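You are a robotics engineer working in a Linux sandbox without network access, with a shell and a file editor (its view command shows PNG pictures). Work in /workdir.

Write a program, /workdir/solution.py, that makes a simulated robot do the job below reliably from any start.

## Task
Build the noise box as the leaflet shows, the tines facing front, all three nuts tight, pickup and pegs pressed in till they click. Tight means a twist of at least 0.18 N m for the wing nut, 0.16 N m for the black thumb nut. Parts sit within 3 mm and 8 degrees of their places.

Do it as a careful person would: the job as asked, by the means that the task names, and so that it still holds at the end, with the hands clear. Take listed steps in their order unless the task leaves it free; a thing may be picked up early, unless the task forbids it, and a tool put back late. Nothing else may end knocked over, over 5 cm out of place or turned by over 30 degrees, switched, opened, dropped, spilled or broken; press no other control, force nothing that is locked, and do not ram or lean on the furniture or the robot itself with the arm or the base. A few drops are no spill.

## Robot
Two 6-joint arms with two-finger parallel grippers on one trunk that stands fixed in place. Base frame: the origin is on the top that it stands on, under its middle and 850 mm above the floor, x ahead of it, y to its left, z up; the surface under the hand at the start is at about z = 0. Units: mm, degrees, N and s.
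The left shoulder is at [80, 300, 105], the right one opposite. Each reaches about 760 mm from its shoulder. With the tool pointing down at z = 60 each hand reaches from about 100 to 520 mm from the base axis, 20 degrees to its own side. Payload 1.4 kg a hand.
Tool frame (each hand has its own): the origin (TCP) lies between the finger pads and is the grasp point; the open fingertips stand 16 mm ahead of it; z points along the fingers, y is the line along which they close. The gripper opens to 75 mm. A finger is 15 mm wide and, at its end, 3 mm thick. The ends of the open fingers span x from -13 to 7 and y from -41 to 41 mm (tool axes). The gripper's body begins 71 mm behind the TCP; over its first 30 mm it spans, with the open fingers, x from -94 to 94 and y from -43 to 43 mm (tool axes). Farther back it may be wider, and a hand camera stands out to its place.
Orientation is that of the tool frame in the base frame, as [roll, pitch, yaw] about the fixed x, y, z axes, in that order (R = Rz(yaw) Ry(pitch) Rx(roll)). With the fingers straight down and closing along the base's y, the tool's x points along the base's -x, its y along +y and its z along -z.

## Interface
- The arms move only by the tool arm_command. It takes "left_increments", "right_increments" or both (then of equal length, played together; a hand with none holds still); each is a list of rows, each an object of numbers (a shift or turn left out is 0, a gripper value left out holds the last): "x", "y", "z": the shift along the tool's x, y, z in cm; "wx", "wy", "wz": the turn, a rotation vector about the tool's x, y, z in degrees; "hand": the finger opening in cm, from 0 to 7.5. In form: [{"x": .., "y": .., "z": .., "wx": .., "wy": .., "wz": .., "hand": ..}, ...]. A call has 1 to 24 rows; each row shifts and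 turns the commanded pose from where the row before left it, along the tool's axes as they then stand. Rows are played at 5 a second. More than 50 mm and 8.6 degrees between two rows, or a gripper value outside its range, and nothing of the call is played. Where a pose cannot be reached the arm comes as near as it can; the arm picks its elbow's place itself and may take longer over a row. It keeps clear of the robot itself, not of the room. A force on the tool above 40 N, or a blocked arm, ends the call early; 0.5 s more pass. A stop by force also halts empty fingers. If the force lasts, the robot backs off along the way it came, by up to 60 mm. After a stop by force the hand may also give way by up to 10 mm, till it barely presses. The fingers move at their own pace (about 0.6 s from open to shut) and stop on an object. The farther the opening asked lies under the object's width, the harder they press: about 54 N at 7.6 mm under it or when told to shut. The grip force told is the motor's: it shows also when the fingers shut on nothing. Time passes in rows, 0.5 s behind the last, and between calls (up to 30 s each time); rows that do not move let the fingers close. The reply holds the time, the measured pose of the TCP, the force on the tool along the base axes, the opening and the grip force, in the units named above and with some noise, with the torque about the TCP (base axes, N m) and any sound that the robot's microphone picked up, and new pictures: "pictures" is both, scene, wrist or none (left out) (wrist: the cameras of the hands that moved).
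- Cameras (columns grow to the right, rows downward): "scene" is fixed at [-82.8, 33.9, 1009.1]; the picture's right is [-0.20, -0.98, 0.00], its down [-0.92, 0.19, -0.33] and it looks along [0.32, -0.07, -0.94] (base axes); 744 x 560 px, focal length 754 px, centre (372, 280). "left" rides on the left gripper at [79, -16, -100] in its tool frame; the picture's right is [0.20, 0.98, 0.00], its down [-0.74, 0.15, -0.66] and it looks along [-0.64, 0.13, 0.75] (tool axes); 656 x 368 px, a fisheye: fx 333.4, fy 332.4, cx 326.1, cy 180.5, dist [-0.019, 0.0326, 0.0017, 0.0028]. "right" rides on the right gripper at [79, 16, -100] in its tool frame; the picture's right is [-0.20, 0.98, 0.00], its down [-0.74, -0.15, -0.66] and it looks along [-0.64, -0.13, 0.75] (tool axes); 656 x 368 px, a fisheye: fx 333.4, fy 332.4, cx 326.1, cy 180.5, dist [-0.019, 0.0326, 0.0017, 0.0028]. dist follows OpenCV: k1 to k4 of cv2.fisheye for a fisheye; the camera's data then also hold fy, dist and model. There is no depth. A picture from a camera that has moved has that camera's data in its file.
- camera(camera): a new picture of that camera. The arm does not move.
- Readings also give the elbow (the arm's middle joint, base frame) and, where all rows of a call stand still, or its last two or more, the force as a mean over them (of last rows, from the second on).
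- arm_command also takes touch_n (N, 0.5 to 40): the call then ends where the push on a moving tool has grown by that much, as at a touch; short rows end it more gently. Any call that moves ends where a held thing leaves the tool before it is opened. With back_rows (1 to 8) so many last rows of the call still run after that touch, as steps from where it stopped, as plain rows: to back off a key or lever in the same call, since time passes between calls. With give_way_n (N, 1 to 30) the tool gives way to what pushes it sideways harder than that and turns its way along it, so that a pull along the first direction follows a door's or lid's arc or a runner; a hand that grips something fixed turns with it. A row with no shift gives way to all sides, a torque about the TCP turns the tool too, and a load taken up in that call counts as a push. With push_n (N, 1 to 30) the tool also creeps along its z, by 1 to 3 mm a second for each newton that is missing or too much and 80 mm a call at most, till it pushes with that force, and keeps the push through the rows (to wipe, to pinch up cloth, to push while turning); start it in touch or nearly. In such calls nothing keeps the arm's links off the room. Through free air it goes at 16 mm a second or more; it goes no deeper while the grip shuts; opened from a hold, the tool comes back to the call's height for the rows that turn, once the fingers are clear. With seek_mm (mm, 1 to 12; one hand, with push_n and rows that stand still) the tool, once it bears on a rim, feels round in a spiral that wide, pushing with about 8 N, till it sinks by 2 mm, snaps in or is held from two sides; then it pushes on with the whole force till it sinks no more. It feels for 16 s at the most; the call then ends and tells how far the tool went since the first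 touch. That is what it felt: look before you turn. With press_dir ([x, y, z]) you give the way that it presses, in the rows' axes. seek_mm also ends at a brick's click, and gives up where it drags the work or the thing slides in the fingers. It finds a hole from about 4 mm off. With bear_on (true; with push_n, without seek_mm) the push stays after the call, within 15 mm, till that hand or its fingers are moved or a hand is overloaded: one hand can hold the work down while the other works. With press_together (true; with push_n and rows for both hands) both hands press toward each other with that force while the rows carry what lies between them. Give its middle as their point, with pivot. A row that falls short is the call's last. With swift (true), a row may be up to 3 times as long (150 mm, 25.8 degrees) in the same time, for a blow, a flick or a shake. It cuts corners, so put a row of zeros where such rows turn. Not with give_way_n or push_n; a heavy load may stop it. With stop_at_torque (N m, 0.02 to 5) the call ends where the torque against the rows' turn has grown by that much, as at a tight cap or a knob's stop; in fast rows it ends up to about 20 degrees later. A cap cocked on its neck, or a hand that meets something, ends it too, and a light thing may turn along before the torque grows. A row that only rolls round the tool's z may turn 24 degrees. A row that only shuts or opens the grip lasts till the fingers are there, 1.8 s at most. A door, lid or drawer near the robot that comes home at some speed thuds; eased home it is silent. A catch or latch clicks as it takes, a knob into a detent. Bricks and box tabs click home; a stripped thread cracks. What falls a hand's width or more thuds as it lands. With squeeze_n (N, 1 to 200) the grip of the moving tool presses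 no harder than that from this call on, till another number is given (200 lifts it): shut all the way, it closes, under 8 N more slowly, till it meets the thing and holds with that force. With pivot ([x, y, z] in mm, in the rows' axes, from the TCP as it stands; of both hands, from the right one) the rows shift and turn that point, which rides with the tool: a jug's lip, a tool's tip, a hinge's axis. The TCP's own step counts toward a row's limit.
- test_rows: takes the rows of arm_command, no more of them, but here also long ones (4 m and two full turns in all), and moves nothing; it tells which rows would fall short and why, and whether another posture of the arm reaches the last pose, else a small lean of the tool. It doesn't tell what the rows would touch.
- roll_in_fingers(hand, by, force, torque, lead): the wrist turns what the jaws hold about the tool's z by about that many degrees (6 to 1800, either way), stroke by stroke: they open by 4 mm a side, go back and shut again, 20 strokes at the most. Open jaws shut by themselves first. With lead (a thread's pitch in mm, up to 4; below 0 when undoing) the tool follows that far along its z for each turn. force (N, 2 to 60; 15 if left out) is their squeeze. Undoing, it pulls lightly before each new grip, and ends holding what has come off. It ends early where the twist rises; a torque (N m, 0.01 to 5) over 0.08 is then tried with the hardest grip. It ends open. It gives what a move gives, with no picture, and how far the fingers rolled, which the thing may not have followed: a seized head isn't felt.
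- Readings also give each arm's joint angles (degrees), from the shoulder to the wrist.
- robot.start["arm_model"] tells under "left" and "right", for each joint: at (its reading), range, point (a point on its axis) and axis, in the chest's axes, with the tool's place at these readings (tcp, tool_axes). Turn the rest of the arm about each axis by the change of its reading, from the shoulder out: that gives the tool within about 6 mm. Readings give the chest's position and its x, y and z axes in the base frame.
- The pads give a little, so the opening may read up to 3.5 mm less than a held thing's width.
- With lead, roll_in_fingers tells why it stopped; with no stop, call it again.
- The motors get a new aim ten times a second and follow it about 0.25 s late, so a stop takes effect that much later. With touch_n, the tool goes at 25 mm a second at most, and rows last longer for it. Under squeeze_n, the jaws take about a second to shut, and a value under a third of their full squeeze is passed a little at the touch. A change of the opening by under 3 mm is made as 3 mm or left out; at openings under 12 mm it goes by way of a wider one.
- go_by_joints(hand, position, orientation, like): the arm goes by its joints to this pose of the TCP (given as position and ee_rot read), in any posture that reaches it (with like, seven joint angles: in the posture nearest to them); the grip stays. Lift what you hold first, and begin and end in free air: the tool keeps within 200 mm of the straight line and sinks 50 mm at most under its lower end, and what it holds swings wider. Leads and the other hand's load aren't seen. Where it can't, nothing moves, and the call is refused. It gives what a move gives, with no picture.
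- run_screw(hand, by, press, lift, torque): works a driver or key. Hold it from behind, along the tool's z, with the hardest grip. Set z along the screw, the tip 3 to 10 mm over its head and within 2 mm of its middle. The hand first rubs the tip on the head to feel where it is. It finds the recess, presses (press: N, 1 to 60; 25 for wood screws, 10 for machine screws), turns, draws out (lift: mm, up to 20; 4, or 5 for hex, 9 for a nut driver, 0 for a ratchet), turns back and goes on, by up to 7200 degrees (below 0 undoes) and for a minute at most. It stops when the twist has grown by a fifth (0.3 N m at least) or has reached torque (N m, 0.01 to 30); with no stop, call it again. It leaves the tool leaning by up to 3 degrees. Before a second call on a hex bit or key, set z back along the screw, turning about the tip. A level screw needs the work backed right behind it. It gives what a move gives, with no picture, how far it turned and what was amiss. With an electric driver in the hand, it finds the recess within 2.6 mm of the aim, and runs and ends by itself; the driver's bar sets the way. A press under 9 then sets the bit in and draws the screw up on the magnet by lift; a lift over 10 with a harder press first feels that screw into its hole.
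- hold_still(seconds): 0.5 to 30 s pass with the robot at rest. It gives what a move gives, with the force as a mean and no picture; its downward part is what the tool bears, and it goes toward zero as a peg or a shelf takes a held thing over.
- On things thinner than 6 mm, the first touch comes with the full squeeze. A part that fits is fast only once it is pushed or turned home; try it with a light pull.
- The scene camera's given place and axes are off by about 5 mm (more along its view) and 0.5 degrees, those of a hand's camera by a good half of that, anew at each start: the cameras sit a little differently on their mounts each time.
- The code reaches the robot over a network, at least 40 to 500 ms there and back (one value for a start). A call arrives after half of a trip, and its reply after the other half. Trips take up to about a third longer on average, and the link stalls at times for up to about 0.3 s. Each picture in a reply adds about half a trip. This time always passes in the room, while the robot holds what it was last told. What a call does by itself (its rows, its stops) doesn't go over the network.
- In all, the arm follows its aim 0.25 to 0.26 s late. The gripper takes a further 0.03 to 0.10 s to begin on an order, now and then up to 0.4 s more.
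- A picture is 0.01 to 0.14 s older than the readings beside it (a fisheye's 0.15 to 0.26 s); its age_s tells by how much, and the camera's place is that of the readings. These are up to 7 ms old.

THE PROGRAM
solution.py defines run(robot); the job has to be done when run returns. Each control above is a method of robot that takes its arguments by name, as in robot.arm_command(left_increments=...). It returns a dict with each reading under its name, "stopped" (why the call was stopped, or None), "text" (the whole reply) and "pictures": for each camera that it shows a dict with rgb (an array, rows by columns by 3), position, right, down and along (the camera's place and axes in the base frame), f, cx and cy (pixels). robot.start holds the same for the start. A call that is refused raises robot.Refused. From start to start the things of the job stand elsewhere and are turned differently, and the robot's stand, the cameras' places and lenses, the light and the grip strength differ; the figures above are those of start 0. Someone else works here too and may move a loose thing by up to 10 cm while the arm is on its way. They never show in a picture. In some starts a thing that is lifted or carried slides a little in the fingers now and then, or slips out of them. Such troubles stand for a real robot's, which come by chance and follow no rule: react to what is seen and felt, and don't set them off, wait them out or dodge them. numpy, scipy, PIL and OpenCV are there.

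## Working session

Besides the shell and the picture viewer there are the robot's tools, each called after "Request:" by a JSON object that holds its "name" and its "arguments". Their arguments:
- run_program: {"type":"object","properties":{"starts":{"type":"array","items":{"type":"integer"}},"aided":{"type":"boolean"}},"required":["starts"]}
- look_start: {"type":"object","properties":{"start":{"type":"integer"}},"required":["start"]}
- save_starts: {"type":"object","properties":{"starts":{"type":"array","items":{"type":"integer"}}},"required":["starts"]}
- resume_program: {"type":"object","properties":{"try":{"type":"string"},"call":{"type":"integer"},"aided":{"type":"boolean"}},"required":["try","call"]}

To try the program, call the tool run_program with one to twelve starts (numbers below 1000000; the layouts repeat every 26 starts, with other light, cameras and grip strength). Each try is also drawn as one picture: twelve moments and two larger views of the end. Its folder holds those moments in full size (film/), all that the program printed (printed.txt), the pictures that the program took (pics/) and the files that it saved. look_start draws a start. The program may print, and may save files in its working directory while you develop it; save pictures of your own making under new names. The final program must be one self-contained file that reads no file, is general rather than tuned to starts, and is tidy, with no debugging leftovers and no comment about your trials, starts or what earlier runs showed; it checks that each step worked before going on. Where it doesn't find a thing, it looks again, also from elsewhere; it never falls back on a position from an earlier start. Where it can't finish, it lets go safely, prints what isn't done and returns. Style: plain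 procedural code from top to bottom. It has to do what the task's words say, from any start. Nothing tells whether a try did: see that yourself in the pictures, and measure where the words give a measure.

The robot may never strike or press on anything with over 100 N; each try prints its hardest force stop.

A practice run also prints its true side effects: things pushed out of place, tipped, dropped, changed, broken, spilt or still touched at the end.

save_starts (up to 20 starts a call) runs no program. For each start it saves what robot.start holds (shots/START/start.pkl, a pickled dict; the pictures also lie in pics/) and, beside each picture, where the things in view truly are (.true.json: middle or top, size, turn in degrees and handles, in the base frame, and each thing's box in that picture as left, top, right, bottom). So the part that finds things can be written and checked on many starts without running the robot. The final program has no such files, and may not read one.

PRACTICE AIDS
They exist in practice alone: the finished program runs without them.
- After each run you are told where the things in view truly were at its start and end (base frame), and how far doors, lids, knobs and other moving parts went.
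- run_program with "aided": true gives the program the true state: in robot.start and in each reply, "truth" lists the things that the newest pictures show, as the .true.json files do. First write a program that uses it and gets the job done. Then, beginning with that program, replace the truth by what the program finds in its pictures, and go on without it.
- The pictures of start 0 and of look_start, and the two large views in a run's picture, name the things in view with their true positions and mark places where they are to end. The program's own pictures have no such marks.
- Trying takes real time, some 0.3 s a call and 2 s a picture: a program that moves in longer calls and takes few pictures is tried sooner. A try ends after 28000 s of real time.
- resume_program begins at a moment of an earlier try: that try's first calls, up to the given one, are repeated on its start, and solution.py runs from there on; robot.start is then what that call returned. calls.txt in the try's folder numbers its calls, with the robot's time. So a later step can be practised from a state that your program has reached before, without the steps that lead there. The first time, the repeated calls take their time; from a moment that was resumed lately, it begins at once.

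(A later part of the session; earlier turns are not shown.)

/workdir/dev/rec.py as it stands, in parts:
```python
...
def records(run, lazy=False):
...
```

View /workdir/v/a.png

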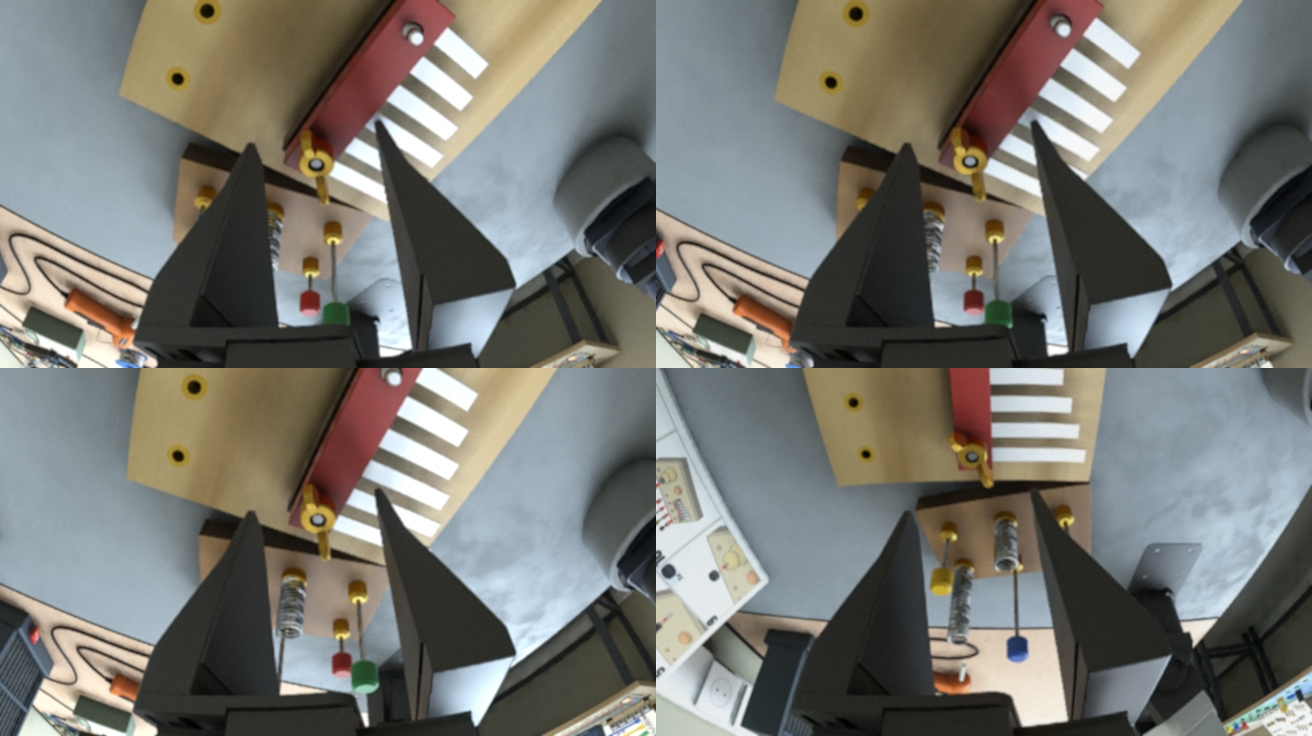

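```bash
cd /workdir/dev; python3 - <<'E'
from rec import records
R=records('041_start187')
for i in list(range(313,316))+list(range(326,336)):
    name,args,rep=R[i]
    print(i,name, rep.get('right_position'), rep.get('right_ee_rot'), rep.get('right_opening'), rep.get('right_joint angles'), rep.get('right_wrist_force'))
for i in (331,332):
  for r in R[i][1]['right_increments']: print({k:round(v,2) for k,v in r.items()})
E
```

```text
313 arm_command [249.0, 82.9, 83.8] [176.6, -2.5, 133.7] 48.2 [57.4, 28.5, 0.0, 78.8, 68.8, 88.4, 103.8] [-0.3, -0.1, 0.9]
314 arm_command [245.7, 81.5, 93.5] [177.9, 1.8, -131.2] 48.2 [62.0, 45.9, 0.0, 47.3, 84.6, 88.4, 13.3] [-2.7, -4.4, -1.5]
315 arm_command [244.9, 75.7, 79.5] [180.0, 1.7, -46.5] 48.2 [68.6, 37.5, 0.0, 64.7, 77.1, 88.5, -64.9] [-0.7, 0.5, -0.3]
326 arm_command [245.6, 78.2, 83.7] [178.2, -2.3, 131.5] 12.4 [57.4, 28.2, 0.0, 79.1, 70.3, 88.2, 106.0] [1.5, 1.2, 6.5]
327 arm_command [251.8, 84.2, 83.7] [176.6, -2.7, 129.1] 48.4 [57.3, 28.1, 0.0, 79.4, 68.4, 88.5, 108.4] [2.0, 0.5, 3.8]
328 arm_command [244.5, 80.2, 90.2] [178.0, 1.3, -134.0] 48.4 [61.9, 45.5, 0.0, 48.9, 83.8, 88.4, 15.9] [-1.8, -4.1, -1.4]
329 arm_command [243.6, 75.8, 79.6] [-179.9, 1.7, -49.2] 48.4 [68.7, 37.8, 0.0, 64.3, 77.1, 88.5, -62.1] [-0.4, -1.0, -0.3]
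330 camera None None None None None
331 arm_command [244.3, 78.5, 79.7] [-179.8, 1.8, -45.0] 48.4 [68.9, 37.8, 0.0, 64.3, 77.0, 88.4, -66.1] [-0.3, 0.9, 0.1]
332 arm_command [242.1, 78.6, 80.2] [-179.9, 2.3, -46.5] 48.4 [68.9, 37.7, 0.0, 64.3, 77.0, 87.9, -64.6] [-0.3, 0.9, 1.7]
333 arm_command [233.1, 91.7, 80.5] [-179.0, 5.2, -45.4] 2.2 [69.8, 37.5, 0.0, 64.2, 75.2, 85.7, -64.6] [-2.1, 2.0, 0.1]
334 go_by_joints [233.0, 91.7, 80.5] [-179.0, 5.2, -45.4] 2.2 [69.8, 37.5, 0.0, 64.2, 75.2, 85.7, -64.6] [-2.0, 2.9, 0.4]
335 go_by_joints [232.2, 92.9, 80.3] [-178.9, 5.4, -45.3] 2.2 [69.9, 37.5, 0.0, 64.1, 75.0, 85.6, -64.6] [-0.1, -2.4, -0.1]
{'x': 0.16, 'y': 0.08, 'z': 0.25, 'wx': -0.46, 'wy': 0.29, 'wz': -1.39}
{'x': -0.14, 'y': 0.04, 'z': -0.12, 'wx': -0.04, 'wy': -0.16, 'wz': -1.18}
{'x': -0.21, 'y': 0.08, 'z': -0.18, 'wx': -0.06, 'wy': -0.23, 'wz': -1.53}
{'x': -0.14, 'y': 0.05, 'z': -0.12, 'wx': -0.04, 'wy': -0.16, 'wz': -1.02}
{'x': -0.07, 'y': 0.02, 'z': -0.06, 'wx': -0.02, 'wy': -0.08, 'wz': -0.51}
{'x': 0.0, 'y': 0.0, 'z': 0.0, 'wx': 0.0, 'wy': 0.0, 'wz': 0.0}
{'x': 0.0, 'y': 0.0, 'z': 0.0, 'wx': 0.0, 'wy': 0.0, 'wz': 0.0}
{'x': 0.36, 'y': -0.24, 'z': 0.43, 'wx': 0.08, 'wy': 0.5, 'wz': 1.46}
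{'x': 0.0, 'y': 0.0, 'z': 0.0, 'wx': 0.0, 'wy': 0.0, 'wz': 0.0}
{'x': 0.13, 'y': -0.14, 'z': 0.13, 'wx': 0.07, 'wy': 0.09, 'wz': -0.02}
{'x': -0.93, 'y': 0.27, 'z': -2.22, 'wx': 1.92, 'wy': -4.18, 'wz': -0.19}
{'x': 0.95, 'y': -0.15, 'z': 2.04, 'wx': -1.89, 'wy': 3.67, 'wz': 0.19}
{'x': -0.01, 'y': 0.29, 'z': 0.0, 'wx': 0.0, 'wy': 0.0, 'wz': 3.79}
{'x': -0.0, 'y': -0.2, 'z': -0.0, 'wx': -0.0, 'wy': -0.0, 'wz': -2.62}
{'x': 0.0, 'y': 0.0, 'z': 0.0, 'wx': 0.0, 'wy': 0.0, 'wz': 0.0}
```

```bash
cd /workdir; awk 'length>120 {print FILENAME":"FNR": "$0}' src/[a-z]_*.py | sed 's/^src\///'; cat dev/sub.py dev/build.py; python3 - <<'E'
import ast,collections
src=open('/workdir/dev/lib.py').read()
t=ast.parse(src)
names=collections.Counter(n.id for n in ast.walk(t) if isinstance(n,ast.Name))
for n in t.body:
    if isinstance(n,ast.FunctionDef):
        if not names[n.name]: print('unused def',n.name)
        loads={m.id for m in ast.walk(n) if isinstance(m,ast.Name) and isinstance(m.ctx,ast.Load)}
        st={m.id for m in ast.walk(n) if isinstance(m,ast.Name) and isinstance(m.ctx,ast.Store)}|{a.arg for a in n.args.args}
        u=st-loads-{'_'}
        if u: print(n.name,'unused',u)
    elif isinstance(n,ast.Assign):
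        for m in ast.walk(n):
            if isinstance(m,ast.Name) and isinstance(m.ctx,ast.Store) and names[m.id]==1: print('unused global',m.id)
    elif isinstance(n,(ast.Import,ast.ImportFrom)):
        for a in n.names:
            if not names[a.asname or a.name]: print('unused import',a.name)
E
```

```text
b_shapes.py:48:             'crease': edges[which, 12] > 0, 'painted': edges[which, 13] > 0, 'rank': np.arange(len(which)) * 0.618034 % 1}
c_parts.py:64:     fingers = [(np.array(knuckle + end) + (0, opening / 2, 0)) * (1, side, 1) for end in (tip, root) for side in (1, -1)]
c_parts.py:71:     'leaflet': make_shape([np.array([(x, y, z) for x in (-210, 210) for y, z in ((0, 0), (148.5, 257), (297, 0))])], step=2.0),
c_parts.py:80:     'small bell': round_shape([(22, 0), (22, 8.9), (19.7, 12), (15.6, 16), (12.4, 18.5), (6.8, 20)], 3.3, [(22, 8.9)], 48),
c_parts.py:95: PERIODS = {'box': 360, 'stand': 180, 'leaflet': 360, 'bridge': 180, 'comb': 360, 'left wing nut': 180, 'right wing nut': 180}
c_parts.py:99:     'bridge': [rx(90)], 'comb': [ry(180)], 'pickup': [ry(180), ry(90)], 'black sleeve': [ry(90)], 'large bell': [ry(180)],
c_parts.py:109:     'black sleeve': [(0, 15, 14)], 'large bell': [(0, 4, 56)], 'white sleeve': [(0, 11, 14)], 'small bell': [(0, 4, 44)],
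c_parts.py:123:     'bridge': (-68, -12, 0), 'comb': (-68, -12, 10), 'left wing nut': (*STUDS[0], 19), 'right wing nut': (*STUDS[1], 19),
c_parts.py:142: ROOM = make_shape([block(-300, 900, -500, 800, -50, 0), block(-300, 900, -520, -437, 0, 900), block(690, 800, -500, 800, 0, 900),
c_parts.py:143:                    block(430, 800, 350, 700, 0, 300), turned([(55, 0), (55, 60)]), turned([(35, 0), (35, 900)])], step=100)
d_vision.py:29:         inside = [(np.minimum(tints - low, high - tints) / (0.08, 0.1, 0.25)).min(-1) for low, high in map(COLOURS.get, colours)]
d_vision.py:60:     k = np.flatnonzero(((front_a != front_b) | (front_a & (shape['crease'] | facets))) & (shape['rank'] < seen / spacing))
d_vision.py:91:     return (sample(mask, rim - normals) - sample(mask, rim + normals)).mean(1) if len(normals) else np.zeros(len(pixels))
d_vision.py:134:     worst = eigvalsh(normals[found].T @ normals[found] + 3 * found.mean() * np.eye(2), normals.T @ normals + 3 * np.eye(2))[0]
d_vision.py:148:             return {'pose': X, 'information': np.zeros((6, 6)), 'share': 0.0, 'edge': dict(edge, found=np.zeros(len(points), bool))}
f_motion.py:4: # (the shoulder by more, with its load); and a pulse of one row moves it by PULSE_GAIN times what the pulse has beyond its threshold.
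f_motion.py:72:     return follow(hand, [joints_for(hand, pose(twist(step * k / parts)[:3, :3] @ A[:3, :3], A[:3, 3] + step[:3] * k / parts))
f_motion.py:140:     """Pushes straight down with a point of the tool, and eases off. Each joint is led by its give, so that the tool stays at T."""
g_planning.py:54:     """What an arm has to keep off: solids as (planes, lowest corner, highest corner), the other arm's balls, and floors.
g_planning.py:110:         leaning = (joints_for(hand, pose(turn @ ry(-lean) @ turn.T @ T[:3, :3], T[:3, 3] + turn @ (outward * height, 0, height)))
g_planning.py:134:     leave, arrive = ([q] + [raised(hand, true_tool(hand, q), height) for height in (35, 80, 140)] for q in (start, goal))
g_planning.py:153:                 cost += np.inf if room < min(least if near_end else max(least, 0), 5) else risk * span / (len(steps) - 1)
g_planning.py:192:     return sum(side == hand and (length(gap(T, other).reshape(2, 3)) < (30, 20)).all() for side, other in session['tried'])
g_planning.py:208:     blockers = [(gripper_shape(opening), seat)] + [(SHAPES[name], box @ X) for name, X in mounted.items() if 'bell' in name]
g_planning.py:223:         cost += 1000 / max(min(box_in_view(hand, shift(0, 0, height) @ T, width) for height in (0, entry + 12)) - 140, 0.1)
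g_planning.py:243:         plan = plan_rescue(name) if lies(things[name]) else plan_upright(name, 15 if name in racked and 'peg' in name else 22)[1]
g_planning.py:246:     return plan_rake(name) or plan_seizure(name) if len(session['tried']) % 3 == 2 else plan_seizure(name) or plan_rake(name)
g_planning.py:269:                                        grip_plan(hand, width, width + spare, grip_on(name, h, tilt), 'fit')) for h in picks])
g_planning.py:291:     A peg cannot stand, and goes straight into its socket; where it cannot be taken so, it is first moved into the open."""
g_planning.py:294:     headings = np.degrees(np.arctan2(across[1], across[0])) + (np.array([90, 270]) if length(across) > 0.3 else np.arange(0, 360, 30))
g_planning.py:322:     """The plan for a part that shows badly or has no room for a proper grip: any side will do to move it into the open."""
g_planning.py:342:     """The plan for a part that lies against something: shut fingers come down on its back and draw it away, a peg sideways."""
g_planning.py:347:     _, way, far = max((sum(room_to(solids, load_balls(name, shift(*rz(way)[:, 1] * far * share) @ T), 30) for share in (0.5, 1, 1)),
g_planning.py:352:         for back, heading, roll, tilt in itertools.product((strip[:, 1].min() - 4, strip[:, 1].min(), strip[:, 1].min() / 3),
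g_planning.py:360:                 cost += site_cost(hand, shift(*share * draw) @ tool, balls, around, 30) if cost + 8 < best[0] else np.inf
g_planning.py:366:     """Hands and grips by which a part that lies level can be brought upright, each with what it costs at a peg's socket."""
g_planning.py:383:     """Poses of the tool that leave the held part on the table, a peg level and another part upright, and what they miss by.
g_planning.py:395:         attitudes.append((amiss + abs(tilt) / 20 + drop * (0.2 if name in CROWNS and slant > 57 else 3), shift(0, 0, drop) @ T))
g_planning.py:406:     for (amiss, attitude), spot, heading in itertools.product(release_attitudes(hand, balls, floors), spots, range(0, 360, 30)):
g_planning.py:410:             cost += site_cost(hand, T, balls, around[hand], 40) + 300 / max(room_to(solids, load_balls(name, X), 60), 0.1)
g_planning.py:438:             apart = min([length(np.cross(eye - target, other - target)) / length(other - target) / distance for other in eyes], default=0)
h_finding.py:22:     points = place(inverse(camera_pose(picture)), list(itertools.product(range(80, 450, 12), range(-380, 300, 12), [0])))
h_finding.py:55:         ridges = np.abs(np.diff(sample(picture['tints'][..., 2], axis + np.array([(0, 0), (2, 2), (2, -2)])[:, None]), 2))
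h_finding.py:71:         T = inverse(view) @ scan(picture, shape, starts, view[:3, :2].T, span, blockers if len(starts) < 8 else (), mask)
h_finding.py:108:     taken = [place(T, solid.mean(0)) - camera[:3, 3] for other, T in layout().items() for solid in SHAPES[other]['solids']
h_finding.py:117:         if {0: name in SEATS and spot[2] < BOX_TOP and over('box', spot), STAND_TOP: not over('stand', spot, 30 * (name in SOCKETS)),
h_finding.py:130:     return dict(picture, paints={}, table=picture['table'] + (cv2.medianBlur(levels, 61)[..., None] / 100 - 1) * (0, 0, 1))
h_finding.py:134:     """The pose at which a picture most likely shows a thing, and its merit. One that is cut off is no more than a hint."""
h_finding.py:155:         set_landmark('box', max(both, key=lambda found: found[1] - 0.03 * found[0][1, 0])[0], (9, 9, 0.01, 0.01, 0.01, 1.5))
h_finding.py:177:         heads = {name: place(inverse(camera_pose(picture)) @ S, (*STAND_HOLES[name], PEG_LENGTHS[name] - 2)) for name in racked}
i_seeing.py:43:         X = scan(picture, shape, [X @ twist(np.r_[0, 0, step]) for step in itertools.product(depths, leans, leans, turns)],
i_seeing.py:108:     gain = ((slid['edge']['found'] - 1 / 3).sum() - (found['edge']['found'] - 1 / 3).sum()) / max(len(found['edge']['found']), 20)
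i_seeing.py:125:     starts = [box @ mounted[name] @ twist(np.r_[0, 0, step]) for step in itertools.product(range(-height, height + 1), leans, leans, turns)]
j_steps.py:22:     """A picture of a point from a free hand, with a new eye that is added to the list. None if there is no such view."""
j_steps.py:70:     """The pose on which two sightings (eye, pose, merit) of a part agree; None if they do not, or come from one side."""
j_steps.py:78:         T = pose(rz(np.degrees(np.arctan2(y, x))) @ ry(np.degrees(np.arctan2(np.hypot(x, y), z))), foot) @ shift(*-ends[0])
j_steps.py:289:              or holds(hand) and follow(hand, [raised(hand, true_tool(hand), height)], 60), f'the {name} cannot be lifted')
j_steps.py:353:         T, hole = true_tool(hand, q - shoulder_step(hand, q, height + 1.5)), place(load['pose'], (0, 0, CROWNS.get(load['name'], 0)))
j_steps.py:379:     """Corrects the held part's distance from the camera, which pictures tell badly, by the height at which it has landed."""
j_steps.py:407:     need(travel(hand, raised(hand, tool_over_seat(hand, entry + crown + 12), 0)), f'the {name} did not get to its place')
j_steps.py:494:     if not (follow(hand, swing(hand, start, name, range(-6, -200, -6), -6), 200, stop_at_torque=0.12) and twist_of(hand) < 0.2):
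j_steps.py:513:     _, side, heading = max((len(swing(side, nut_grip(name, heading), name, range(0, -200, -10))) + 3 * (side == hand), side, heading)
j_steps.py:527:     need(look_at_mounted(side, name, 2, 12) or look_at_mounted(side, name, 6, 90), f'the {name} is not seen on its bolt')
def sub(f, *pairs):
    f = path(f); s = open(f).read()
    for a, b in zip(pairs[::2], pairs[1::2]):
        assert a in s, (f, a); s = s.replace(a, b)
    open(f, 'w').write(s)
def swap(f, name, text):
    """replace a whole top-level function"""
    import re
    f = path(f); s = open(f).read(); m = re.search(rf'^def {name}\(.*?(?=^\S|\Z)', s, re.S | re.M); assert m, name
    end = re.search(r'^\S', s[m.start() + 4:][s[m.start() + 4:].index('\n'):], re.M)
    stop = m.start() + 4 + s[m.start() + 4:].index('\n') + end.start() if end else len(s)
    open(f, 'w').write(s[:m.start()] + (text.strip('\n') + '\n\n\n' if text.strip() else '') + s[stop:])
def path(f): return f if "." in f else f"/workdir/src/{f}.py"
import glob
src = ''.join(open(f).read() for f in sorted(glob.glob('/workdir/src/[a-z]_*.py')))
open('/workdir/dev/lib.py', 'w').write(src)
entry_height unused {'x'}
unused def run
```

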